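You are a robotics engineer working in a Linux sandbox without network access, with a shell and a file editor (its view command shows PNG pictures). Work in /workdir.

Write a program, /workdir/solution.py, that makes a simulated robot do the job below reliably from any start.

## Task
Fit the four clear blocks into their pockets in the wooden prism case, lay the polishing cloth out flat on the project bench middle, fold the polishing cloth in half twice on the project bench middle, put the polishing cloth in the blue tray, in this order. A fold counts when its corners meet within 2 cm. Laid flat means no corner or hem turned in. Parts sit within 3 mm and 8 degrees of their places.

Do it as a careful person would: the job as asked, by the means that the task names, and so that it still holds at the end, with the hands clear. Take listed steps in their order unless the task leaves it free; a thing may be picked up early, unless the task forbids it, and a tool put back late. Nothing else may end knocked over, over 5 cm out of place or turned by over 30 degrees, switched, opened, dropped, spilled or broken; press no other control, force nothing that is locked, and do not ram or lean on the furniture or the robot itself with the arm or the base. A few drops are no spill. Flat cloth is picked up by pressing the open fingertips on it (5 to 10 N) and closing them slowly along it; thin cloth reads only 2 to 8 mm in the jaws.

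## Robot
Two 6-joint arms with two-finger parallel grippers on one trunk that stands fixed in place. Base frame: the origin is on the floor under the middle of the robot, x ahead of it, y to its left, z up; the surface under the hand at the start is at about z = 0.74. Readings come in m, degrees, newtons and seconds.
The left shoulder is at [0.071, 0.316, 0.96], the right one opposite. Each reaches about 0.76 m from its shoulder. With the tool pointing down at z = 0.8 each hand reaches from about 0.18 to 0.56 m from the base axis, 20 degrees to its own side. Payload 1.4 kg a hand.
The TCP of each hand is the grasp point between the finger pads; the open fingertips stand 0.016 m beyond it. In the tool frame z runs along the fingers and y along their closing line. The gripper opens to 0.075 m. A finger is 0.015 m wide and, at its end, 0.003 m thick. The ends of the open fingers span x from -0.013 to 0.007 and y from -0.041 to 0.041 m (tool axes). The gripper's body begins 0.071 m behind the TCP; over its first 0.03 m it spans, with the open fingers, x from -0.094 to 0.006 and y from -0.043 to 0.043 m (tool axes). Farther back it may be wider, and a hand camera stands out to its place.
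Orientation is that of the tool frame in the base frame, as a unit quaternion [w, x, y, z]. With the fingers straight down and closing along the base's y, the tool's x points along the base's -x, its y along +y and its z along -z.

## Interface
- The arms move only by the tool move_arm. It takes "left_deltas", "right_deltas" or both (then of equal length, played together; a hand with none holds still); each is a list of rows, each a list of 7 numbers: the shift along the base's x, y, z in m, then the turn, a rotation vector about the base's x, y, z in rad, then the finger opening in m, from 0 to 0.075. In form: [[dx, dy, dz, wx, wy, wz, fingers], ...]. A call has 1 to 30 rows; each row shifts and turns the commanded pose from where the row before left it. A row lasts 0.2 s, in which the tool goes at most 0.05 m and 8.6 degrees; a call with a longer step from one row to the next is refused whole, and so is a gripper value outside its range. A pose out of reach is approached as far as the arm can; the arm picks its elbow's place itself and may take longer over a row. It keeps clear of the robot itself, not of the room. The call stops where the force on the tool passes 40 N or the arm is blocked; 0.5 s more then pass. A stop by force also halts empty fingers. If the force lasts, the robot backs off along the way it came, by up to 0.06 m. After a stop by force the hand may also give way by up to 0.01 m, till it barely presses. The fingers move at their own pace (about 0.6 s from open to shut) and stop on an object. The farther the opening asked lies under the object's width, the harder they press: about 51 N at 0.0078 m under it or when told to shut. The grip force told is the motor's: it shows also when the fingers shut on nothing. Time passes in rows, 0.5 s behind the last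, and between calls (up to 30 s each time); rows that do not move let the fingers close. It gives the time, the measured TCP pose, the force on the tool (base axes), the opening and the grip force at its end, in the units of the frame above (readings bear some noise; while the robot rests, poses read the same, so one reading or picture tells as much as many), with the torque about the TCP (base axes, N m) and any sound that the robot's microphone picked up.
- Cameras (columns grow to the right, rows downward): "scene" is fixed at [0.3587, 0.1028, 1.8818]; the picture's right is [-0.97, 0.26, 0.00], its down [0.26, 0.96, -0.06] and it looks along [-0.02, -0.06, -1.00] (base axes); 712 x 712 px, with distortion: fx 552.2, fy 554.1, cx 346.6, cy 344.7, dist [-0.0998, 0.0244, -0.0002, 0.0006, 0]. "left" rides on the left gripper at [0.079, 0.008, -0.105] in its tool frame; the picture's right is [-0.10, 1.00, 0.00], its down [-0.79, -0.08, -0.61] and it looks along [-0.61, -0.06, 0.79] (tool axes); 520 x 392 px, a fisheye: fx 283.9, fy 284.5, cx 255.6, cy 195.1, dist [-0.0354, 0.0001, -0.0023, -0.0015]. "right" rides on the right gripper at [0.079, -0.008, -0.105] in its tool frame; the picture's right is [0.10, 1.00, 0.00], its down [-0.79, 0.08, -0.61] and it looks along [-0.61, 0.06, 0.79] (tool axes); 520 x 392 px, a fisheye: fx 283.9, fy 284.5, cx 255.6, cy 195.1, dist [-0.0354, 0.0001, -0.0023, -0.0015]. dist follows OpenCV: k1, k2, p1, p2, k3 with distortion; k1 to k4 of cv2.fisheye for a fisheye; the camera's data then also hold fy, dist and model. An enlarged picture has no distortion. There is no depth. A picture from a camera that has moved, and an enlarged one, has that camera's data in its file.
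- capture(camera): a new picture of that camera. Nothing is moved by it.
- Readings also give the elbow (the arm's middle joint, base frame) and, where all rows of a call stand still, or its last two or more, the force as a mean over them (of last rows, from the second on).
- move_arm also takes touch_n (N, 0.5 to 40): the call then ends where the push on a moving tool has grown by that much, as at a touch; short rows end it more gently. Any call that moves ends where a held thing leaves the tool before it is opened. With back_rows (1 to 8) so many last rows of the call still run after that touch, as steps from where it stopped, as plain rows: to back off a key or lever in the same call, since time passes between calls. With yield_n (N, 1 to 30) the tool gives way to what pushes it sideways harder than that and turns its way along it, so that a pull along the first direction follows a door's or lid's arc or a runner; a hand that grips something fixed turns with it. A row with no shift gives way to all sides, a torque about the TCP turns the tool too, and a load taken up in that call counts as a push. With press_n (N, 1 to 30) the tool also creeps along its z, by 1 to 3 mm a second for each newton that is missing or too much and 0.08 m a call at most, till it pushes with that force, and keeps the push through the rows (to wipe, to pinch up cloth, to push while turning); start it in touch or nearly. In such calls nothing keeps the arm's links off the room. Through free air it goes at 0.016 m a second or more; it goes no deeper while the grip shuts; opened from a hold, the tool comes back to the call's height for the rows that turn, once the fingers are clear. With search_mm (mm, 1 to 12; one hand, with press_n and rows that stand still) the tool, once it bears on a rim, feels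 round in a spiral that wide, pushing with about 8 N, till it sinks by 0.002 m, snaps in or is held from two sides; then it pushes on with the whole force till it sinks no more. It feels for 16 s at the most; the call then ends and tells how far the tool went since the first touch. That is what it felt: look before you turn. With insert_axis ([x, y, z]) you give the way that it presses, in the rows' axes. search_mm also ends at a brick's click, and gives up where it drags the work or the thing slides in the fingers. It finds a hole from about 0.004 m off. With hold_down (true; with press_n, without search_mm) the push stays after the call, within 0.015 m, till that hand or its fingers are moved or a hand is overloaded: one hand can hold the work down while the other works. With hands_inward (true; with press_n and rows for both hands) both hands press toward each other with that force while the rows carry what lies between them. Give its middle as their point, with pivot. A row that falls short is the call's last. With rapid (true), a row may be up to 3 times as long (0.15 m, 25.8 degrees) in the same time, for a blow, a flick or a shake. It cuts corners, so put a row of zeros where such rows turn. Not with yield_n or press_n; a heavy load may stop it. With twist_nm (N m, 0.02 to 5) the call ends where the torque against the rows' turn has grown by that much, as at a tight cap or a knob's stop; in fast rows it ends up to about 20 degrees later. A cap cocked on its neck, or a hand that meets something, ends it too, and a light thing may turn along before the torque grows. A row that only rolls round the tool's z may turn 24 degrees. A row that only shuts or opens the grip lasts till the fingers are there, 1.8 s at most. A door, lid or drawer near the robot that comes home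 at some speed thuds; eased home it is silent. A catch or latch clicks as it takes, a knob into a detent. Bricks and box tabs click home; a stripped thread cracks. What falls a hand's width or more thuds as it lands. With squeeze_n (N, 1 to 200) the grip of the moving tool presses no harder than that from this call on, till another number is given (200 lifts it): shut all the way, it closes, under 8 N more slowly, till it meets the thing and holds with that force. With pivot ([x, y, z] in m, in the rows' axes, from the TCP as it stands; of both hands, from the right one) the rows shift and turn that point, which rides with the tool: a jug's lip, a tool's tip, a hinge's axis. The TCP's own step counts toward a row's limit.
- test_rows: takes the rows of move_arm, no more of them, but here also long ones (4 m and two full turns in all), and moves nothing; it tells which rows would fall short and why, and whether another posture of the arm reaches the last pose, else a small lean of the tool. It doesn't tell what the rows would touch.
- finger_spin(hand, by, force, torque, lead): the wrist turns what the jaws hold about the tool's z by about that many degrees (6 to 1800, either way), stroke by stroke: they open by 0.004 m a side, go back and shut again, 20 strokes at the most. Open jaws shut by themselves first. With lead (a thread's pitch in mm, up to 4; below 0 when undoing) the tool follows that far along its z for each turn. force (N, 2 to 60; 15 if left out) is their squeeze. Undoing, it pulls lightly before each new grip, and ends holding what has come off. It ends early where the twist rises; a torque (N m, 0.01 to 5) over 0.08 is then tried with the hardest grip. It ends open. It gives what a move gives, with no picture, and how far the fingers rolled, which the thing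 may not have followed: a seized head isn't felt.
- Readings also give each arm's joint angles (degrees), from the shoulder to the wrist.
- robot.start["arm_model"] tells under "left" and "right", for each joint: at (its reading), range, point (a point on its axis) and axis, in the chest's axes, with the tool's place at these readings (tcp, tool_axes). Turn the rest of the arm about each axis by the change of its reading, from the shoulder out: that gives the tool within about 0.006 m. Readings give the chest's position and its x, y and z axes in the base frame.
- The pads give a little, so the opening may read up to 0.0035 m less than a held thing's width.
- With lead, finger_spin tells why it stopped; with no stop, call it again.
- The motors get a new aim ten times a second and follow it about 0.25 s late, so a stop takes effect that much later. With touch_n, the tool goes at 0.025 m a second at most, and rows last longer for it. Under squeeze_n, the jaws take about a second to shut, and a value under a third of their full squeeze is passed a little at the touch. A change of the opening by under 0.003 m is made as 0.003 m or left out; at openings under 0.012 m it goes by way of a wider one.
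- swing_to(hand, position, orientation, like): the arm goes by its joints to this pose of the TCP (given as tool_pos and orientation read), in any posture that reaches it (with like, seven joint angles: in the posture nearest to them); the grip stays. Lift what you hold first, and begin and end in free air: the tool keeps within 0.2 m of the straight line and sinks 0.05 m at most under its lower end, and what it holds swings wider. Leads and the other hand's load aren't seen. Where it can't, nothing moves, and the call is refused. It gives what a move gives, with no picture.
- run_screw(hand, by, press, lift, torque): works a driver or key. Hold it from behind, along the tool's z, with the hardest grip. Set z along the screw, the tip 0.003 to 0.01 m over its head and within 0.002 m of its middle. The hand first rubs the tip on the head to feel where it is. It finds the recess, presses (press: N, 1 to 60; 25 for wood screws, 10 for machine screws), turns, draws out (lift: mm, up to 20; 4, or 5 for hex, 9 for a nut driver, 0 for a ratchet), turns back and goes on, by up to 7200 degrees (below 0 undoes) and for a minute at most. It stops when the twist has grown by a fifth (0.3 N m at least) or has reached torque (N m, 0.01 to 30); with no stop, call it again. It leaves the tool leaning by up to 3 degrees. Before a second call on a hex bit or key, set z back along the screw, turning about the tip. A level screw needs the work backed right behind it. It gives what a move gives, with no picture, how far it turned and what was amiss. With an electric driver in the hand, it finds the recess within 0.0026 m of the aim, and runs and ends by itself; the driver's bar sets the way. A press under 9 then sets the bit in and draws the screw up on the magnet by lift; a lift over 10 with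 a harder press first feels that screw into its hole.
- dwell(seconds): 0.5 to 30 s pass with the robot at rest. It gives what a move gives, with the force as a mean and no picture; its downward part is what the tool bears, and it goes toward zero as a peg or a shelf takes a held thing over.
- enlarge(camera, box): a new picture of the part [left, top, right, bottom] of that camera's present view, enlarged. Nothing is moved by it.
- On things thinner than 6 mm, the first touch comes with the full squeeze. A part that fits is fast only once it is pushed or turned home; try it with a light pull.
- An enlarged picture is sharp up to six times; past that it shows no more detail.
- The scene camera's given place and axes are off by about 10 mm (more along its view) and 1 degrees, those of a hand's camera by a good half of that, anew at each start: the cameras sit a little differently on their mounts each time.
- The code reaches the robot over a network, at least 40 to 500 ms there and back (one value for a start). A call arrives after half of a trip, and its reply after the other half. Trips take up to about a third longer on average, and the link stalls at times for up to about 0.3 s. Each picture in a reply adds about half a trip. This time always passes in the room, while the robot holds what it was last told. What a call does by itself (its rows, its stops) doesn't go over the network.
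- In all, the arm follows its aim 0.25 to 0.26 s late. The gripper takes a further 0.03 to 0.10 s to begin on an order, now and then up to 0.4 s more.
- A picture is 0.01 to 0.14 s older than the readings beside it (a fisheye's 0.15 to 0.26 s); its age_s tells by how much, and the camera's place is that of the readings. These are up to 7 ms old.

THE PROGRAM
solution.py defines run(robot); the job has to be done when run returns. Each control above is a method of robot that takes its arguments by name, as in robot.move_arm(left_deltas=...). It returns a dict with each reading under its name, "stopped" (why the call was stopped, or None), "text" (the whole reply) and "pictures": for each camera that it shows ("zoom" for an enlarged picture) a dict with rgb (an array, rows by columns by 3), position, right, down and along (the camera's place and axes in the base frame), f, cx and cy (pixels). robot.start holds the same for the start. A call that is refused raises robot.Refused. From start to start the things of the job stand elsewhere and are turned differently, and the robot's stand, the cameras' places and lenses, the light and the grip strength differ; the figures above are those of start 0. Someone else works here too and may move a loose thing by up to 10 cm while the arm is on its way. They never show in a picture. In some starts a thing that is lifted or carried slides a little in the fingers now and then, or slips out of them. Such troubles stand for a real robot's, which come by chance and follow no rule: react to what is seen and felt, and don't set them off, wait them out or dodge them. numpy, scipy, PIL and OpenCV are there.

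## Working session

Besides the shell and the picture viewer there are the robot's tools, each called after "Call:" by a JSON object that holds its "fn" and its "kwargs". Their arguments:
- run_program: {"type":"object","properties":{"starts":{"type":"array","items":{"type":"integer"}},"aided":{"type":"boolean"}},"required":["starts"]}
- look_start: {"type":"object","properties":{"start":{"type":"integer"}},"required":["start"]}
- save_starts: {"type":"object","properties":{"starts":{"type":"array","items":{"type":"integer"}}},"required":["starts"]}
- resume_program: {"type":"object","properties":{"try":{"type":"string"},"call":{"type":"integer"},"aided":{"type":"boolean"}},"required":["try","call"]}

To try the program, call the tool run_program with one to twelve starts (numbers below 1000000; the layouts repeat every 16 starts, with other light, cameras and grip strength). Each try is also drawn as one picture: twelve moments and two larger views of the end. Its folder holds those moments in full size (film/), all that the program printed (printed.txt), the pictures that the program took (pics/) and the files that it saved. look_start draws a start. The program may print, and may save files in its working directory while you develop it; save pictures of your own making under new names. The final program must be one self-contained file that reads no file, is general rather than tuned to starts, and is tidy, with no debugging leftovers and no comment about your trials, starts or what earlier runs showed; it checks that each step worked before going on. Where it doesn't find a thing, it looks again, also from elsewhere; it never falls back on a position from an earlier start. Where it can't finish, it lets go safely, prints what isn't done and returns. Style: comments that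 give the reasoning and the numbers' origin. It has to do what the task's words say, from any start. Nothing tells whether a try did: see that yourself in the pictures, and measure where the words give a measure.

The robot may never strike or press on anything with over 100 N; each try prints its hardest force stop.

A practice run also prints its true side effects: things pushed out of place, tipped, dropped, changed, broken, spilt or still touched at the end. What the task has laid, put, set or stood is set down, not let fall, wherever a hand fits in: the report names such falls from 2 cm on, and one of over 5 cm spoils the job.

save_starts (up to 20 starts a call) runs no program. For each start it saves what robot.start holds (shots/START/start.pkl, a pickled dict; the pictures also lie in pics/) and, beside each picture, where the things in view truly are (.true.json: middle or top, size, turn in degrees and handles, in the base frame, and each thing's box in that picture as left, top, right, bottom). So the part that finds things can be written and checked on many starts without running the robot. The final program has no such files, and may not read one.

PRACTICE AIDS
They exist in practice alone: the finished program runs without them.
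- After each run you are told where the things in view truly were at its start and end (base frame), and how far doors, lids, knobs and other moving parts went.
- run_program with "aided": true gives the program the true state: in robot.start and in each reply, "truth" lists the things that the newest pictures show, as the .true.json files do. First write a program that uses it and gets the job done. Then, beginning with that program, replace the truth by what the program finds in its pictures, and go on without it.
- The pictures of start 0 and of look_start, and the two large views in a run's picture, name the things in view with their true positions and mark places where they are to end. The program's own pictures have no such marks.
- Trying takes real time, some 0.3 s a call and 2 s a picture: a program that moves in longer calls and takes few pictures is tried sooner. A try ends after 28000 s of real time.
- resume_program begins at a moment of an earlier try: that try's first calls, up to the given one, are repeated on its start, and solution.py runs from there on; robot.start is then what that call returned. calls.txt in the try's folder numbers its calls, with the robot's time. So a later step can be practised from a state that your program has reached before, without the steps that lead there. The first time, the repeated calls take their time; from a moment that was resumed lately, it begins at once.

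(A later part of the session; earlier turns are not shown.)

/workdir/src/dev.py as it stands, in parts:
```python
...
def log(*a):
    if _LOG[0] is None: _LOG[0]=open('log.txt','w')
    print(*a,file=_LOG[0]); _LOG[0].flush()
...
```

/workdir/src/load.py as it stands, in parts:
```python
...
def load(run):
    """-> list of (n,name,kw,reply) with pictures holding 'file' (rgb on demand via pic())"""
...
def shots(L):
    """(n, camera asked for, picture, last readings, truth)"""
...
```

```bash
cd /workdir/src; cat load.py | head -40; cat > z30.py <<'E'
import pickle,glob,sys,numpy as np
from scipy.spatial.transform import Rotation
def recs(d):
    f=open(d+'/log.pkl','rb')
    while True:
        try: yield pickle.load(f)
        except EOFError: return
def P(r,s):
    w,x,y,z=r[s+'_orientation']; T=np.eye(4); T[:3,:3]=Rotation.from_quat([x,y,z,w]).as_matrix(); T[:3,3]=r[s+'_tool_pos']; return T
def G(p):
    T=np.eye(4); T[:3,:3]=np.array([p['right'],p['down'],p['along']]).T; T[:3,3]=p['position']; return T
for d in sorted(glob.glob('../runs/009*')):
    p=glob.glob(d+'/**/log.pkl',recursive=True)[0].rsplit('/',1)[0]
    last=None; out=[]; M={}
    for n,name,kw,r in recs(p):
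        if name=='start':
            for s in('left','right'): M[s]=np.linalg.inv(P(r,s))@G(r['pictures'][s])
        if name in('capture','enlarge') and kw['camera']!='scene':
            s=kw['camera']; g=G(list(r['pictures'].values())[0]); e=P(last,s)@M[s]
            out.append((n,round(np.linalg.norm((g-e)[:3,3])*1e3,1),round(np.degrees(np.linalg.norm((g-e)[:3,2])),2),'left_tool_pos' in r))
        if 'left_tool_pos' in r: last=r
    print(d,len(out),[o[:3] for o in out if o[1]>0.35 or o[2]>0.12],out[0])
E
python3 z30.py
```

```text
import pickle, glob, os, numpy as np
from PIL import Image
def load(run):
    """-> list of (n,name,kw,reply) with pictures holding 'file' (rgb on demand via pic())"""
    L=[]
    with open(os.path.join(run,'log.pkl'),'rb') as f:
        while True:
            try: L.append(pickle.load(f))
            except Exception: break
    files={}
    for f in sorted(glob.glob(run+'/pics/*.png'),key=lambda f:int(os.path.basename(f).split('_')[0])):
        files.setdefault(os.path.basename(f).split('_')[1][:-4],[]).append(f)
    need={}
    for n,name,kw,r in L:
        for c in r.get('pictures',{}): need[c]=need.get(c,0)+1
    for c in files:
        extra=len(files[c])-need.get(c,0)
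        if extra>0: files[c]=files[c][extra:]
    for n,name,kw,r in L:
        for c,p in r.get('pictures',{}).items():
            p['file']=files[c].pop(0) if files.get(c) else None
    return L
def pic(p):
    p=dict(p); p['rgb']=np.array(Image.open(p['file']).convert('RGB')); return p
def shots(L):
    """(n, camera asked for, picture, last readings, truth)"""
    out=[]; last=None; truth={}
    for n,name,kw,r in L:
        if 'left_tool_pos' in r: last=r
        truth=dict(truth); truth.update({t['name']:t for t in r.get('truth',[])})
        if name in('capture','enlarge'):
            out.append((n,kw['camera'],list(r['pictures'].values())[0],last,truth))
    return out
../runs/009_start0 94 [(5, np.float64(1.3), np.float64(0.15)), (7, np.float64(1.3), np.float64(0.13)), (9, np.float64(0.4), np.float64(0.06)), (11, np.float64(0.6), np.float64(0.03)), (13, np.float64(1.1), np.float64(0.09)), (15, np.float64(0.8), np.float64(0.06)), (18, np.float64(1.0), np.float64(0.14)), (20, np.float64(0.9), np.float64(0.09)), (22, np.float64(0.5), np.float64(0.2)), (30, np.float64(0.7), np.float64(0.19)), (32, np.float64(1.2), np.float64(0.12)), (34, np.float64(0.4), np.float64(0.19)), (36, np.float64(0.4), np.float64(0.04)), (38, np.float64(1.3), np.float64(0.26)), (40, np.float64(0.9), np.float64(0.1)), (42, np.float64(1.8), np.float64(0.05)), (55, np.float64(0.9), np.float64(0.16)), (57, np.float64(0.7), np.float64(0.12)), (59, np.float64(0.8), np.float64(0.03)), (61, np.float64(1.2), np.float64(0.07)), (64, np.float64(1.0), np.float64(0.2)), (66, np.float64(0.4), np.float64(0.09)), (70, np.float64(1.7), np.float64(0.06)), (73, np.float64(0.7), np.float64(0.12)), (80, np.float64(1.0), np.float64(0.1)), (82, np.float64(1.3), np.float64(0.11)), (85, np.float64(3.4), np.float64(0.88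)), (92, np.float64(0.9), np.float64(0.05)), (94, np.float64(1.7), np.float64(0.05)), (97, np.float64(1.3), np.float64(0.17)), (102, np.float64(0.5), np.float64(0.09)), (103, np.float64(0.5), np.float64(0.11)), (111, np.float64(2.2), np.float64(0.31)), (118, np.float64(1.2), np.float64(0.07)), (120, np.float64(0.7), np.float64(0.15)), (123, np.float64(0.7), np.float64(0.12)), (128, np.float64(3.3), np.float64(0.48)), (129, np.float64(5.9), np.float64(0.54)), (137, np.float64(0.3), np.float64(0.13)), (139, np.float64(1.3), np.float64(0.1)), (142, np.float64(0.9), np.float64(0.09)), (147, np.float64(3.7), np.float64(0.81)), (148, np.float64(3.2), np.float64(0.69)), (156, np.float64(1.3), np.float64(0.07)), (158, np.float64(0.4), np.float64(0.1)), (161, np.float64(0.8), np.float64(0.14)), (166, np.float64(3.1), np.float64(0.66)), (167, np.float64(2.8), np.float64(0.61)), (175, np.float64(1.0), np.float64(0.18)), (177, np.float64(0.7), np.float64(0.17)), (180, np.float64(0.5), np.float64(0.09)), (185, np.float64(3.9), np.float64(0.96)), (186, np.float64(4.5), np.float64(1.31)), (194, np.float64(1.1), np.float64(0.08)), (196, np.float64(0.4), np.float64(0.06)), (199, np.float64(0.5), np.float64(0.07)), (204, np.float64(4.4), np.float64(1.04)), (205, np.float64(3.9), np.float64(0.99)), (213, np.float64(1.0), np.float64(0.24)), (215, np.float64(0.6), np.float64(0.14)), (218, np.float64(0.6), np.float64(0.1)), (223, np.float64(4.3), np.float64(0.99)), (224, np.float64(2.5), np.float64(0.87)), (232, np.float64(0.8), np.float64(0.14)), (234, np.float64(0.6), np.float64(0.08)), (237, np.float64(0.7), np.float64(0.08)), (242, np.float64(1.0), np.float64(0.28)), (243, np.float64(0.9), np.float64(0.25)), (251, np.float64(0.5), np.float64(0.17)), (256, np.float64(0.9), np.float64(0.03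)), (261, np.float64(4.0), np.float64(0.79)), (262, np.float64(4.2), np.float64(0.83)), (270, np.float64(1.1), np.float64(0.21)), (272, np.float64(0.5), np.float64(0.14)), (275, np.float64(0.7), np.float64(0.09)), (280, np.float64(1.9), np.float64(0.43)), (281, np.float64(0.6), np.float64(0.13)), (289, np.float64(0.7), np.float64(0.12)), (291, np.float64(0.8), np.float64(0.1)), (294, np.float64(0.7), np.float64(0.04)), (299, np.float64(2.9), np.float64(0.46)), (300, np.float64(3.5), np.float64(0.22)), (308, np.float64(0.9), np.float64(0.15)), (310, np.float64(0.6), np.float64(0.11)), (318, np.float64(5.1), np.float64(1.2)), (319, np.float64(5.1), np.float64(1.29)), (327, np.float64(1.0), np.float64(0.11)), (332, np.float64(0.8), np.float64(0.07)), (337, np.float64(4.3), np.float64(1.0)), (338, np.float64(4.6), np.float64(1.07))] (5, np.float64(1.3), np.float64(0.15), False)
../runs/009_start12 42 [(6, np.float64(1.5), np.float64(0.1)), (8, np.float64(1.5), np.float64(0.14)), (10, np.float64(1.2), np.float64(0.08)), (12, np.float64(0.6), np.float64(0.09)), (14, np.float64(0.9), np.float64(0.14)), (16, np.float64(0.4), np.float64(0.03)), (19, np.float64(1.3), np.float64(0.21)), (21, np.float64(0.7), np.float64(0.11)), (23, np.float64(0.6), np.float64(0.04)), (31, np.float64(1.4), np.float64(0.15)), (33, np.float64(0.7), np.float64(0.08)), (37, np.float64(1.0), np.float64(0.14)), (39, np.float64(1.3), np.float64(0.07)), (41, np.float64(1.2), np.float64(0.09)), (43, np.float64(1.1), np.float64(0.16)), (55, np.float64(0.9), np.float64(0.15)), (57, np.float64(0.6), np.float64(0.07)), (59, np.float64(0.7), np.float64(0.08)), (61, np.float64(1.6), np.float64(0.11)), (63, np.float64(0.4), np.float64(0.02)), (65, np.float64(1.7), np.float64(0.14)), (68, np.float64(1.3), np.float64(0.12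)), (70, np.float64(0.5), np.float64(0.13)), (73, np.float64(0.5), np.float64(0.12)), (87, np.float64(1.2), np.float64(0.1)), (92, np.float64(0.7), np.float64(0.11)), (93, np.float64(0.8), np.float64(0.12)), (101, np.float64(0.4), np.float64(0.14)), (106, np.float64(0.6), np.float64(0.06)), (107, np.float64(0.7), np.float64(0.06)), (113, np.float64(0.6), np.float64(0.12)), (114, np.float64(0.6), np.float64(0.12)), (120, np.float64(0.5), np.float64(0.04)), (121, np.float64(0.5), np.float64(0.05)), (129, np.float64(1.0), np.float64(0.12)), (134, np.float64(0.4), np.float64(0.11)), (135, np.float64(0.4), np.float64(0.11)), (142, np.float64(0.4), np.float64(0.1)), (144, np.float64(1.1), np.float64(0.07))] (6, np.float64(1.5), np.float64(0.1), False)
../runs/009_start2 44 [(5, np.float64(1.3), np.float64(0.1)), (7, np.float64(1.6), np.float64(0.14)), (9, np.float64(0.5), np.float64(0.09)), (11, np.float64(0.8), np.float64(0.01)), (13, np.float64(0.7), np.float64(0.07)), (15, np.float64(0.6), np.float64(0.09)), (18, np.float64(2.0), np.float64(0.07)), (20, np.float64(0.5), np.float64(0.13)), (22, np.float64(1.4), np.float64(0.09)), (31, np.float64(0.9), np.float64(0.05)), (33, np.float64(1.1), np.float64(0.01)), (35, np.float64(0.9), np.float64(0.12)), (37, np.float64(0.6), np.float64(0.12)), (39, np.float64(1.1), np.float64(0.09)), (41, np.float64(1.9), np.float64(0.09)), (43, np.float64(1.9), np.float64(0.06)), (57, np.float64(1.1), np.float64(0.08)), (59, np.float64(0.6), np.float64(0.13)), (61, np.float64(1.0), np.float64(0.08)), (63, np.float64(0.9), np.float64(0.04)), (65, np.float64(0.8), np.float64(0.03)), (67, np.float64(0.6), np.float64(0.07)), (69, np.float64(0.9), np.float64(0.04)), (71, np.float64(0.8), np.float64(0.07)), (74, np.float64(0.8), np.float64(0.09)), (79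, np.float64(0.7), np.float64(0.08)), (80, np.float64(0.7), np.float64(0.08)), (88, np.float64(1.1), np.float64(0.14)), (93, np.float64(1.3), np.float64(0.14)), (94, np.float64(1.3), np.float64(0.14)), (115, np.float64(0.9), np.float64(0.06)), (117, np.float64(0.8), np.float64(0.1)), (120, np.float64(0.5), np.float64(0.05)), (125, np.float64(2.3), np.float64(0.41)), (126, np.float64(2.2), np.float64(0.37)), (134, np.float64(0.6), np.float64(0.06)), (146, np.float64(1.0), np.float64(0.05)), (148, np.float64(0.8), np.float64(0.03)), (151, np.float64(1.3), np.float64(0.1)), (156, np.float64(0.5), np.float64(0.07)), (157, np.float64(0.5), np.float64(0.07)), (164, np.float64(1.3), np.float64(0.25)), (166, np.float64(1.0), np.float64(0.11))] (5, np.float64(1.3), np.float64(0.1), False)
../runs/009_start3 47 [(6, np.float64(1.4), np.float64(0.05)), (8, np.float64(1.9), np.float64(0.11)), (10, np.float64(0.8), np.float64(0.11)), (12, np.float64(0.9), np.float64(0.06)), (14, np.float64(0.4), np.float64(0.02)), (16, np.float64(0.6), np.float64(0.01)), (19, np.float64(1.6), np.float64(0.1)), (21, np.float64(0.8), np.float64(0.1)), (23, np.float64(1.1), np.float64(0.15)), (31, np.float64(1.5), np.float64(0.12)), (33, np.float64(0.9), np.float64(0.08)), (35, np.float64(1.1), np.float64(0.15)), (37, np.float64(0.8), np.float64(0.16)), (41, np.float64(1.2), np.float64(0.06)), (43, np.float64(2.1), np.float64(0.32)), (56, np.float64(0.5), np.float64(0.05)), (58, np.float64(1.0), np.float64(0.15)), (60, np.float64(1.2), np.float64(0.07)), (62, np.float64(1.2), np.float64(0.11)), (65, np.float64(1.0), np.float64(0.02)), (67, np.float64(0.6), np.float64(0.12)), (69, np.float64(0.4), np.float64(0.03)), (71, np.float64(1.6), np.float64(0.09)), (73, np.float64(0.7), np.float64(0.08)), (75, np.float64(1.7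), np.float64(0.13)), (78, np.float64(0.6), np.float64(0.04)), (83, np.float64(0.5), np.float64(0.03)), (84, np.float64(0.5), np.float64(0.03)), (92, np.float64(1.4), np.float64(0.08)), (97, np.float64(1.0), np.float64(0.08)), (98, np.float64(1.0), np.float64(0.09)), (106, np.float64(0.6), np.float64(0.1)), (111, np.float64(1.1), np.float64(0.06)), (112, np.float64(1.1), np.float64(0.05)), (120, np.float64(1.1), np.float64(0.06)), (132, np.float64(0.8), np.float64(0.09)), (134, np.float64(0.8), np.float64(0.14)), (136, np.float64(0.8), np.float64(0.04)), (138, np.float64(1.7), np.float64(0.05)), (141, np.float64(0.7), np.float64(0.15)), (146, np.float64(0.8), np.float64(0.03)), (147, np.float64(0.9), np.float64(0.03)), (153, np.float64(1.0), np.float64(0.07)), (154, np.float64(1.1), np.float64(0.07)), (161, np.float64(0.5), np.float64(0.04)), (163, np.float64(1.2), np.float64(0.02))] (6, np.float64(1.4), np.float64(0.05), False)
../runs/009_start7 50 [(5, np.float64(1.5), np.float64(0.07)), (7, np.float64(1.8), np.float64(0.06)), (11, np.float64(0.9), np.float64(0.19)), (13, np.float64(1.6), np.float64(0.05)), (15, np.float64(1.4), np.float64(0.13)), (18, np.float64(2.0), np.float64(0.11)), (20, np.float64(0.8), np.float64(0.06)), (22, np.float64(0.8), np.float64(0.02)), (30, np.float64(0.9), np.float64(0.07)), (32, np.float64(1.4), np.float64(0.08)), (34, np.float64(0.7), np.float64(0.11)), (36, np.float64(1.3), np.float64(0.4)), (38, np.float64(1.5), np.float64(0.07)), (40, np.float64(1.9), np.float64(0.07)), (42, np.float64(1.7), np.float64(0.05)), (56, np.float64(0.4), np.float64(0.12)), (58, np.float64(0.4), np.float64(0.07)), (60, np.float64(1.7), np.float64(0.15)), (62, np.float64(0.5), np.float64(0.08)), (64, np.float64(1.5), np.float64(0.03)), (67, np.float64(1.3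), np.float64(0.1)), (69, np.float64(0.8), np.float64(0.12)), (72, np.float64(1.6), np.float64(0.06)), (77, np.float64(1.2), np.float64(0.15)), (78, np.float64(1.2), np.float64(0.15)), (86, np.float64(1.5), np.float64(0.03)), (91, np.float64(2.0), np.float64(0.35)), (92, np.float64(2.0), np.float64(0.36)), (98, np.float64(1.1), np.float64(0.03)), (99, np.float64(1.1), np.float64(0.03)), (108, np.float64(1.3), np.float64(0.05)), (110, np.float64(0.5), np.float64(0.01)), (113, np.float64(0.8), np.float64(0.08)), (118, np.float64(0.9), np.float64(0.05)), (119, np.float64(0.9), np.float64(0.06)), (127, np.float64(0.8), np.float64(0.04)), (132, np.float64(0.8), np.float64(0.07)), (133, np.float64(4.0), np.float64(0.64)), (141, np.float64(1.5), np.float64(0.03)), (152, np.float64(0.6), np.float64(0.11)), (154, np.float64(1.9), np.float64(0.06)), (158, np.float64(0.9), np.float64(0.07)), (163, np.float64(1.1), np.float64(0.06)), (164, np.float64(1.0), np.float64(0.07)), (170, np.float64(1.2), np.float64(0.04)), (171, np.float64(1.2), np.float64(0.04)), (178, np.float64(0.9), np.float64(0.29)), (180, np.float64(2.1), np.float64(0.03))] (5, np.float64(1.5), np.float64(0.07), False)
../runs/009_start9 9 [(6, np.float64(1.1), np.float64(0.13)), (8, np.float64(1.1), np.float64(0.16)), (10, np.float64(0.4), np.float64(0.12)), (12, np.float64(1.1), np.float64(0.06)), (20, np.float64(1.0), np.float64(0.1)), (22, np.float64(0.8), np.float64(0.03)), (24, np.float64(0.3), np.float64(0.13))] (6, np.float64(1.1), np.float64(0.13), False)
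```

```bash
cd /workdir; for d in runs/04[2-9]_* runs/05*; do f=$(find $d -name log.txt | head -1); grep -H -E "== (fold1|turned|fold2|tray|flat|centred)" $f | sed -e 's#runs/##; s#/.*log.txt##' | cut -c1-260; done
```

```text
042_start0:41 == fold1 share 0.52 quad [354. 177. 357. 176.] flaw 3 open 0.51 top 0.749 mid [0.503 0.102] d01,23,12,03,02,13 [352. 354.   7.  10. 358. 348.] C [[0, -178, -2], [-4, 174, -2], [-2, 180, 0], [7, -174, 4]] 
042_start0:48 == turned share 0.51 quad [177. 349. 175. 352.] flaw 3 open 0.5 top 0.751 mid [ 0.45  -0.005] d01,23,12,03,02,13 [344. 347.   6.   9. 350. 341.] C [[-172, -25, -2], [167, 28, -2], [174, 27, 0], [-169, -31, 4]] 
042_start0:65 == fold2 share 0.27 quad [176. 179. 188. 180.] flaw 12 open 0.27 top 0.757 mid [0.487 0.025] d01,23,12,03,02,13 [16. 19.  5. 21. 21. 19.] C [[0, 13, 0], [6, -2, 0], [6, -7, 0], [-13, -3, 0]] 
042_start0:81 == tray share 0.27 quad [174. 176. 191. 179.] flaw 12 open 0.26 top 0.76 mid [ 0.545 -0.168] d01,23,12,03,02,13 [13. 10.  5.  7. 17.  5.] C [[-9, 2, 0], [3, -2, -1], [8, -1, 0], [-2, 0, -1]] 
043_start5:70 == fold1 share 0.52 quad [353. 176. 368. 177.] flaw 17 open 0.51 top 0.755 mid [0.502 0.096] d01,23,12,03,02,13 [351. 355.  26.  14. 369. 337.] C [[1, 184, 0], [9, -167, 1], [-10, -186, 0], [1, 170, 0]] 
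043_start5:77 == turned share 0.52 quad [174. 371. 176. 351.] flaw 18 open 0.51 top 0.755 mid [ 0.445 -0.003] d01,23,12,03,02,13 [354. 357.  25.  14. 371. 340.] C [[183, 22, 0], [-167, -29, 1], [-186, -13, 0], [169, 20, 0]] 
043_start5:93 == fold2 share 0.26 quad [175. 181. 178. 182.] flaw 12 open 0.26 top 0.772 mid [0.486 0.008] d01,23,12,03,02,13 [44.  4. 44.  5.  1. 48.] C [[8, 5, 1], [-29, -18, 0], [8, 6, 0], [11, 8, 0]] 
043_start5:111 == tray share 0.27 quad [174. 205. 180. 180.] flaw 19 open 0.27 top 0.772 mid [ 0.51  -0.138] d01,23,12,03,02,13 [ 6.  5. 36. 35. 32. 39.] C [[6, -14, 2], [11, -16, -1], [-7, 15, -1], [-12, 16, -1]] 
046_start0:82 == centred share 0.98 quad [341. 351. 344. 350.] flaw 8 open 0.98 top 0.756 mid [0.458 0.068] d01,23,12,03,02,13 [340. 350. 344. 341. 490. 482.] 
046_start0:97 == fold1 share 0.50 quad [356. 172. 353. 172.] flaw 4 open 0.5 top 0.755 mid [0.501 0.072] d01,23,12,03,02,13 [ 15.   9. 349. 347. 356. 340.] C [[0, -178, 8], [5, -170, -4], [-3, 178, -3], [-4, 169, -1]] 
046_start0:103 == turned share 0.50 quad [173. 349. 174. 352.] flaw 4 open 0.49 top 0.755 mid [ 0.453 -0.04 ] d01,23,12,03,02,13 [ 13.  10. 345. 341. 351. 335.] C [[-173, -26, 8], [-166, -29, -3], [174, 28, -2], [164, 28, -1]] 
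046_start0:113 == turned share 0.49 quad [173. 348. 173. 341.] flaw 10 open 0.49 top 0.76 mid [ 0.462 -0.037] d01,23,12,03,02,13 [ 14.  15. 347. 323. 338. 332.] C [[-160, -32, 7], [-170, -29, -3], [172, 31, -2], [157, 29, 0]] 
046_start0:128 == fold2 share 0.28 quad [172. 182. 197. 188.] flaw 25 open 0.28 top 0.758 mid [ 0.5   -0.003] d01,23,12,03,02,13 [36. 24. 28. 40. 53. 35.] C [[-28, 10, -1], [7, 16, -1], [22, -7, 1], [1, -18, -1]] 
046_start0:145 == tray share 0.27 quad [175. 181. 199. 173.] flaw 5 open 0.26 top 0.765 mid [ 0.549 -0.21 ] d01,23,12,03,02,13 [ 3. 25. 19. 32. 20. 33.] C [[-9, 7, -2], [-9, 8, 1], [10, 5, 2], [9, -20, -1]] 
046_start1:82 == fold1 share 0.50 quad [176. 351. 174. 351.] flaw 6 open 0.49 top 0.754 mid [0.511 0.217] d01,23,12,03,02,13 [347. 341.   6.  19. 351. 337.] C [[6, 177, 9], [1, -170, -1], [-2, -174, -4], [-4, 167, -4]] 
046_start1:90 == turned share 0.50 quad [176. 341. 176. 355.] flaw 5 open 0.5 top 0.754 mid [0.436 0.056] d01,23,12,03,02,13 [334. 329.   5.  19. 338. 326.] C [[167, 34, 9], [-159, -40, -2], [-163, -38, -4], [156, 42, -4]] 
046_start1:102 == turned share 0.49 quad [174. 347. 174. 345.] flaw 8 open 0.5 top 0.754 mid [0.434 0.058] d01,23,12,03,02,13 [332. 334.  12.  17. 342. 324.] C [[166, 38, 8], [-156, -43, 0], [-167, -41, -4], [156, 45, -4]] 
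046_start1:114 == turned share 0.49 quad [173. 351. 172. 339.] flaw 10 open 0.49 top 0.755 mid [0.433 0.064] d01,23,12,03,02,13 [332. 336.  12.  17. 342. 326.] C [[167, 32, 7], [-157, -38, 0], [-168, -37, -3], [159, 42, -4]] 
046_start1:126 == turned share 0.48 quad [172. 351. 172. 335.] flaw 12 open 0.48 top 0.756 mid [0.429 0.07 ] d01,23,12,03,02,13 [330. 336.  13.  17. 342. 325.] C [[168, 22, 8], [-158, -29, 0], [-170, -26, -4], [161, 32, -4]] 
046_start1:139 == turned share 0.49 quad [173. 353. 173. 332.] flaw 12 open 0.48 top 0.757 mid [0.426 0.074] d01,23,12,03,02,13 [328. 338.  19.  16. 346. 321.] C [[169, 16, 8], [-156, -22, 1], [-174, -17, -4], [161, 24, -4]] 
046_start1:156 == fold2 share 0.28 quad [194. 190. 176. 179.] flaw 13 open 0.28 top 0.761 mid [0.496 0.064] d01,23,12,03,02,13 [57. 12. 51. 15. 19. 53.] C [[14, 5, 12], [-39, -8, -4], [12, -5, -4], [12, 7, -3]] 
046_start1:173 == tray share 0.27 quad [172. 183. 203. 176.] flaw 23 open 0.27 top 0.763 mid [ 0.432 -0.168] d01,23,12,03,02,13 [39.  9. 35. 12. 15. 39.] C [[-7, 7, 9], [13, -24, -4], [2, 9, -4], [-8, 9, -3]] 
046_start12:95 == centred share 1.00 quad [352. 347. 352. 346.] flaw 7 open 0.98 top 0.751 mid [0.446 0.189] d01,23,12,03,02,13 [351. 348. 351. 340. 497. 487.] 
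046_start12:111 == fold1 share 0.51 quad [177. 355. 174. 357.] flaw 12 open 0.5 top 0.749 mid [0.499 0.184] d01,23,12,03,02,13 [  3.  20. 351. 333. 353. 331.] C [[7, 172, -1], [7, 170, 1], [-6, -181, 2], [-8, -161, -1]] 
046_start12:118 == turned share 0.51 quad [178. 349. 174. 355.] flaw 9 open 0.5 top 0.75 mid [0.428 0.033] d01,23,12,03,02,13 [  3.  21. 345. 327. 347. 325.] C [[167, 23, -1], [165, 23, 1], [-176, -26, 2], [-156, -19, -1]] 
046_start12:130 == turned share 0.48 quad [176. 335. 172. 336.] flaw 8 open 0.48 top 0.756 mid [0.422 0.032] d01,23,12,03,02,13 [  3.  18. 332. 318. 333. 316.] C [[163, 6, -1], [161, 8, 1], [-170, -12, 2], [-155, -3, -2]] 
046_start12:146 == fold2 share 0.27 quad [201. 179. 182. 177.] flaw 23 open 0.27 top 0.758 mid [0.472 0.039] d01,23,12,03,02,13 [38. 20. 21. 36. 50.  7.] C [[26, 14, -6], [-4, -4, 8], [-17, -12, -6], [-6, 1, 4]] 
046_start12:164 == tray share 0.29 quad [188. 175. 223. 177.] flaw 21 open 0.28 top 0.764 mid [ 0.45  -0.089] d01,23,12,03,02,13 [47. 19.  7. 39. 50. 12.] C [[-16, 29, -4], [7, -12, 1], [12, -12, -4], [-2, -6, 7]] 
047_start0:6 == flat share 0.98 quad [340. 351. 344. 350.] flaw 8 open 0.98 top 0.756 mid [0.458 0.068] d01,23,12,03,02,13 [340. 350. 344. 341. 490. 482.] 
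047_start0:27 == fold1 share 0.56 quad [195. 362. 203. 341.] flaw 26 open 0.55 top 0.763 mid [0.308 0.05 ] d01,23,12,03,02,13 [ 60.  50. 344. 320. 345. 325.] C [[-79, -145, -26], [-35, -165, 9], [82, 158, 9], [32, 153, 8]] 
047_start0:34 == turned share 0.57 quad [354. 203. 340. 203.] flaw 21 open 0.56 top 0.759 mid [0.424 0.078] d01,23,12,03,02,13 [ 66.  66. 337. 313. 352. 309.] C [[-163, 50, -1], [-160, -16, 0], [176, -46, 0], [148, 13, -1]] 
047_start0:55 == fold2 share 0.30 quad [182. 217. 181. 189.] flaw 26 open 0.29 top 0.782 mid [0.328 0.064] d01,23,12,03,02,13 [ 76.  53.  86.  60.  79. 108.] C [[36, 13, -8], [16, -60, -3], [-42, 4, -2], [-11, 44, 12]] 
048_start1:6 == flat share 0.99 quad [348. 346. 348. 351.] flaw 10 open 0.97 top 0.75 mid [0.388 0.218] d01,23,12,03,02,13 [339. 340. 346. 340. 486. 479.] 
048_start1:27 == fold1 share 0.51 quad [349. 176. 359. 172.] flaw 5 open 0.5 top 0.756 mid [0.274 0.214] d01,23,12,03,02,13 [344. 338.  18.  46. 338. 346.] C [[-31, 169, -4], [1, -174, -4], [17, -166, -1], [13, 172, 8]] 
048_start1:36 == turned share 0.48 quad [172. 353. 172. 332.] flaw 10 open 0.48 top 0.768 mid [0.388 0.179] d01,23,12,03,02,13 [327. 316.  45.  38. 334. 313.] C [[52, 161, -3], [-84, -136, -3], [-44, -159, -2], [76, 133, 9]] 
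048_start1:58 == fold2 share 0.25 quad [ 95. 358.  85. 338.] flaw 22 open 0.26 top 0.777 mid [0.608 0.121] d01,23,12,03,02,13 [303. 321.  79.  47. 352. 280.] C [[-4, 170, -16], [-34, -132, -17], [17, -180, 19], [19, 141, 13]] 
049_start0:6 == turned share 0.50 quad [173. 349. 174. 352.] flaw 4 open 0.49 top 0.755 mid [ 0.453 -0.04 ] d01,23,12,03,02,13 [ 13.  10. 345. 341. 351. 335.] C [[-173, -26, 8], [-166, -29, -3], [174, 28, -2], [164, 28, -1]] 
049_start0:31 == fold2 share 0.27 quad [107. 327. 160. 238.] flaw 39 open 0.27 top 0.829 mid [0.43  0.066] d01,23,12,03,02,13 [114. 200. 274.  43. 207.  87.] C [[23, 50, 11], [110, -23, 0], [-164, -38, -5], [30, 11, -5]] 
050_start0:6 == turned share 0.50 quad [173. 349. 174. 352.] flaw 4 open 0.49 top 0.755 mid [ 0.453 -0.04 ] d01,23,12,03,02,13 [ 13.  10. 345. 341. 351. 335.] C [[-173, -26, 8], [-166, -29, -3], [174, 28, -2], [164, 28, -1]] 
050_start0:29 == fold2 share 0.25 quad [182. 191. 165. 164.] flaw 9 open 0.25 top 0.771 mid [0.432 0.048] d01,23,12,03,02,13 [20. 48. 34. 40. 20. 21.] C [[-12, 6, 5], [9, 6, 1], [-23, -8, -4], [26, -5, -4]] 
051_start0:6 == turned share 0.50 quad [173. 349. 174. 352.] flaw 4 open 0.49 top 0.755 mid [ 0.453 -0.04 ] d01,23,12,03,02,13 [ 13.  10. 345. 341. 351. 335.] C [[-173, -26, 8], [-166, -29, -3], [174, 28, -2], [164, 28, -1]] 
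051_start0:22 == fold2 share 0.23 quad [178. 159. 175. 151.] flaw 4 open 0.23 top 0.775 mid [ 0.573 -0.009] d01,23,12,03,02,13 [ 28.  10.  72.  90. 100.  62.] C [[-54, -2, 6], [-26, -5, 5], [45, 4, -6], [35, 3, -5]] 
051_start0:36 == fold2 share 0.23 quad [178. 172. 181. 148.] flaw 14 open 0.24 top 0.772 mid [ 0.614 -0.028] d01,23,12,03,02,13 [ 9.  9. 80. 69. 79. 71.] C [[-35, -5, 10], [-38, -4, 2], [41, 4, -8], [32, 3, -6]] 
052_start0:4 == turned share 0.50 quad [173. 349. 174. 353.] flaw 4 open 0.49 top 0.755 mid [ 0.453 -0.04 ] d01,23,12,03,02,13 [ 13.  10. 345. 341. 351. 335.] C [[-173, -26, 8], [-166, -29, -3], [174, 28, -2], [164, 28, -1]] 
052_start0:20 == fold2 share 0.27 quad [184. 182. 181. 175.] flaw 13 open 0.26 top 0.763 mid [ 0.483 -0.032] d01,23,12,03,02,13 [18. 19. 20.  7. 23. 20.] C [[-10, 1, 0], [4, 12, 0], [12, -6, 0], [-7, -5, 2]] 
052_start0:35 == fold2 share 0.27 quad [174. 185. 183. 181.] flaw 12 open 0.27 top 0.762 mid [ 0.484 -0.028] d01,23,12,03,02,13 [17. 19. 19.  7. 23. 20.] C [[-10, 0, 0], [4, 11, 0], [13, -6, 0], [-7, -6, 2]] 
053_start0:4 == turned share 0.27 quad [175. 185. 183. 180.] flaw 12 open 0.27 top 0.762 mid [ 0.484 -0.028] d01,23,12,03,02,13 [17. 19. 19.  7. 23. 20.] C [[-10, 0, 0], [4, 11, 0], [13, -6, 0], [-7, -6, 2]] 
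053_start0:20 == fold2 share 0.27 quad [173. 187. 183. 180.] flaw 13 open 0.27 top 0.759 mid [ 0.483 -0.027] d01,23,12,03,02,13 [18. 19. 19.  7. 23. 21.] C [[-9, 0, 0], [4, 12, 0], [13, -5, 0], [-6, -6, 2]] 
054_start0:4 == turned share 0.27 quad [175. 185. 183. 180.] flaw 12 open 0.27 top 0.762 mid [ 0.484 -0.028] d01,23,12,03,02,13 [17. 19. 19.  7. 23. 20.] C [[-10, 0, 0], [4, 11, 0], [13, -6, 0], [-7, -6, 2]] 
054_start0:31 == fold2 share 0.27 quad [174. 187. 183. 181.] flaw 13 open 0.27 top 0.757 mid [ 0.476 -0.022] d01,23,12,03,02,13 [18. 21. 19.  6. 21. 23.] C [[-8, 0, -1], [6, 12, -1], [12, -6, -1], [-9, -5, 2]] 
055_start0:4 == turned share 0.50 quad [173. 349. 174. 353.] flaw 4 open 0.49 top 0.755 mid [ 0.453 -0.04 ] d01,23,12,03,02,13 [ 13.  10. 345. 341. 351. 335.] C [[-173, -26, 8], [-166, -29, -3], [174, 28, -2], [164, 28, -1]] 
055_start0:36 == fold2 share 0.29 quad [178. 171. 209. 212.] flaw 36 open 0.29 top 0.776 mid [0.495 0.001] d01,23,12,03,02,13 [ 61. 138.  68.  12. 126.  73.] C [[-19, -38, -8], [1, 19, -3], [42, 69, 19], [-22, -50, -7]] 
056_start0:4 == turned share 0.50 quad [173. 349. 174. 353.] flaw 4 open 0.49 top 0.755 mid [ 0.453 -0.04 ] d01,23,12,03,02,13 [ 13.  10. 345. 341. 351. 335.] C [[-173, -26, 8], [-166, -29, -3], [174, 28, -2], [164, 28, -1]] 
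056_start0:28 == fold2 share 0.27 quad [175. 178. 193. 182.] flaw 20 open 0.27 top 0.757 mid [ 0.473 -0.046] d01,23,12,03,02,13 [28. 15. 22. 29. 42. 21.] C [[-22, 8, -1], [6, 10, -1], [16, -10, 0], [1, -10, 2]] 
057_start0:4 == flat share 0.98 quad [341. 351. 344. 350.] flaw 8 open 0.98 top 0.756 mid [0.458 0.068] d01,23,12,03,02,13 [340. 350. 344. 341. 490. 482.] 
057_start0:28 == fold1 share 0.50 quad [349. 172. 359. 172.] flaw 7 open 0.49 top 0.756 mid [0.5   0.068] d01,23,12,03,02,13 [ 16.  11. 352. 350. 361. 341.] C [[-2, -180, 7], [5, -171, -4], [-1, 181, -3], [-1, 170, -1]] 
057_start0:34 == turned share 0.50 quad [174. 351. 174. 349.] flaw 5 open 0.5 top 0.755 mid [ 0.453 -0.039] d01,23,12,03,02,13 [ 16.  12. 346. 342. 354. 334.] C [[-174, -24, 8], [-165, -30, -4], [176, 28, -3], [164, 27, -1]] 
057_start0:50 == fold2 share 0.32 quad [184. 204. 209. 210.] flaw 34 open 0.31 top 0.764 mid [0.5   0.023] d01,23,12,03,02,13 [ 68. 121.  84.  28.  94.  92.] C [[-6, -28, -1], [-32, 35, -2], [51, 47, 4], [-14, -55, -1]] 
058_start0:4 == flat share 0.50 quad [173. 349. 174. 353.] flaw 4 open 0.49 top 0.755 mid [ 0.453 -0.04 ] d01,23,12,03,02,13 [ 13.  10. 345. 341. 351. 335.] 
059_start0:4 == flat share 0.98 quad [341. 351. 344. 350.] flaw 8 open 0.98 top 0.756 mid [0.458 0.068] d01,23,12,03,02,13 [340. 350. 344. 341. 490. 482.] 
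059_start0:19 == fold1 share 0.50 quad [350. 172. 355. 174.] flaw 6 open 0.5 top 0.756 mid [0.358 0.068] d01,23,12,03,02,13 [ 10.  11. 344. 346. 352. 338.] C [[7, -176, 0], [1, -168, 2], [-8, 176, -2], [1, 169, -2]] 
059_start0:25 == turned share 0.50 quad [173. 350. 176. 348.] flaw 7 open 0.49 top 0.757 mid [0.428 0.127] d01,23,12,03,02,13 [ 11.  10. 341. 343. 349. 335.] C [[-172, -33, 0], [-165, -25, 3], [171, 34, -1], [166, 25, -1]] 
```

```bash
cd /workdir/src; cat > z31.py <<'E'
import sys,glob,numpy as np
from load import *
from PIL import Image
ims=[]
for a in sys.argv[1:]:
    r,n=a.split(':'); n=int(n)
    L=load(glob.glob(f'../runs/{r}')[0])
    s=[x for x in shots(L) if x[0]==n][0]
    im=Image.open(s[2]['file']).convert('RGB'); print(im.size); ims.append(im.resize((620,620)))
W=Image.new('RGB',(620*min(3,len(ims)),620*((len(ims)+2)//3)))
for i,im in enumerate(ims): W.paste(im,(620*(i%3),620*(i//3)))
W.save('../v/a.png')
E
python3 z31.py 052_start0:20 056_start0:28 042_start0:65
```

```text
(712, 712)
(712, 712)
(712, 712)
```

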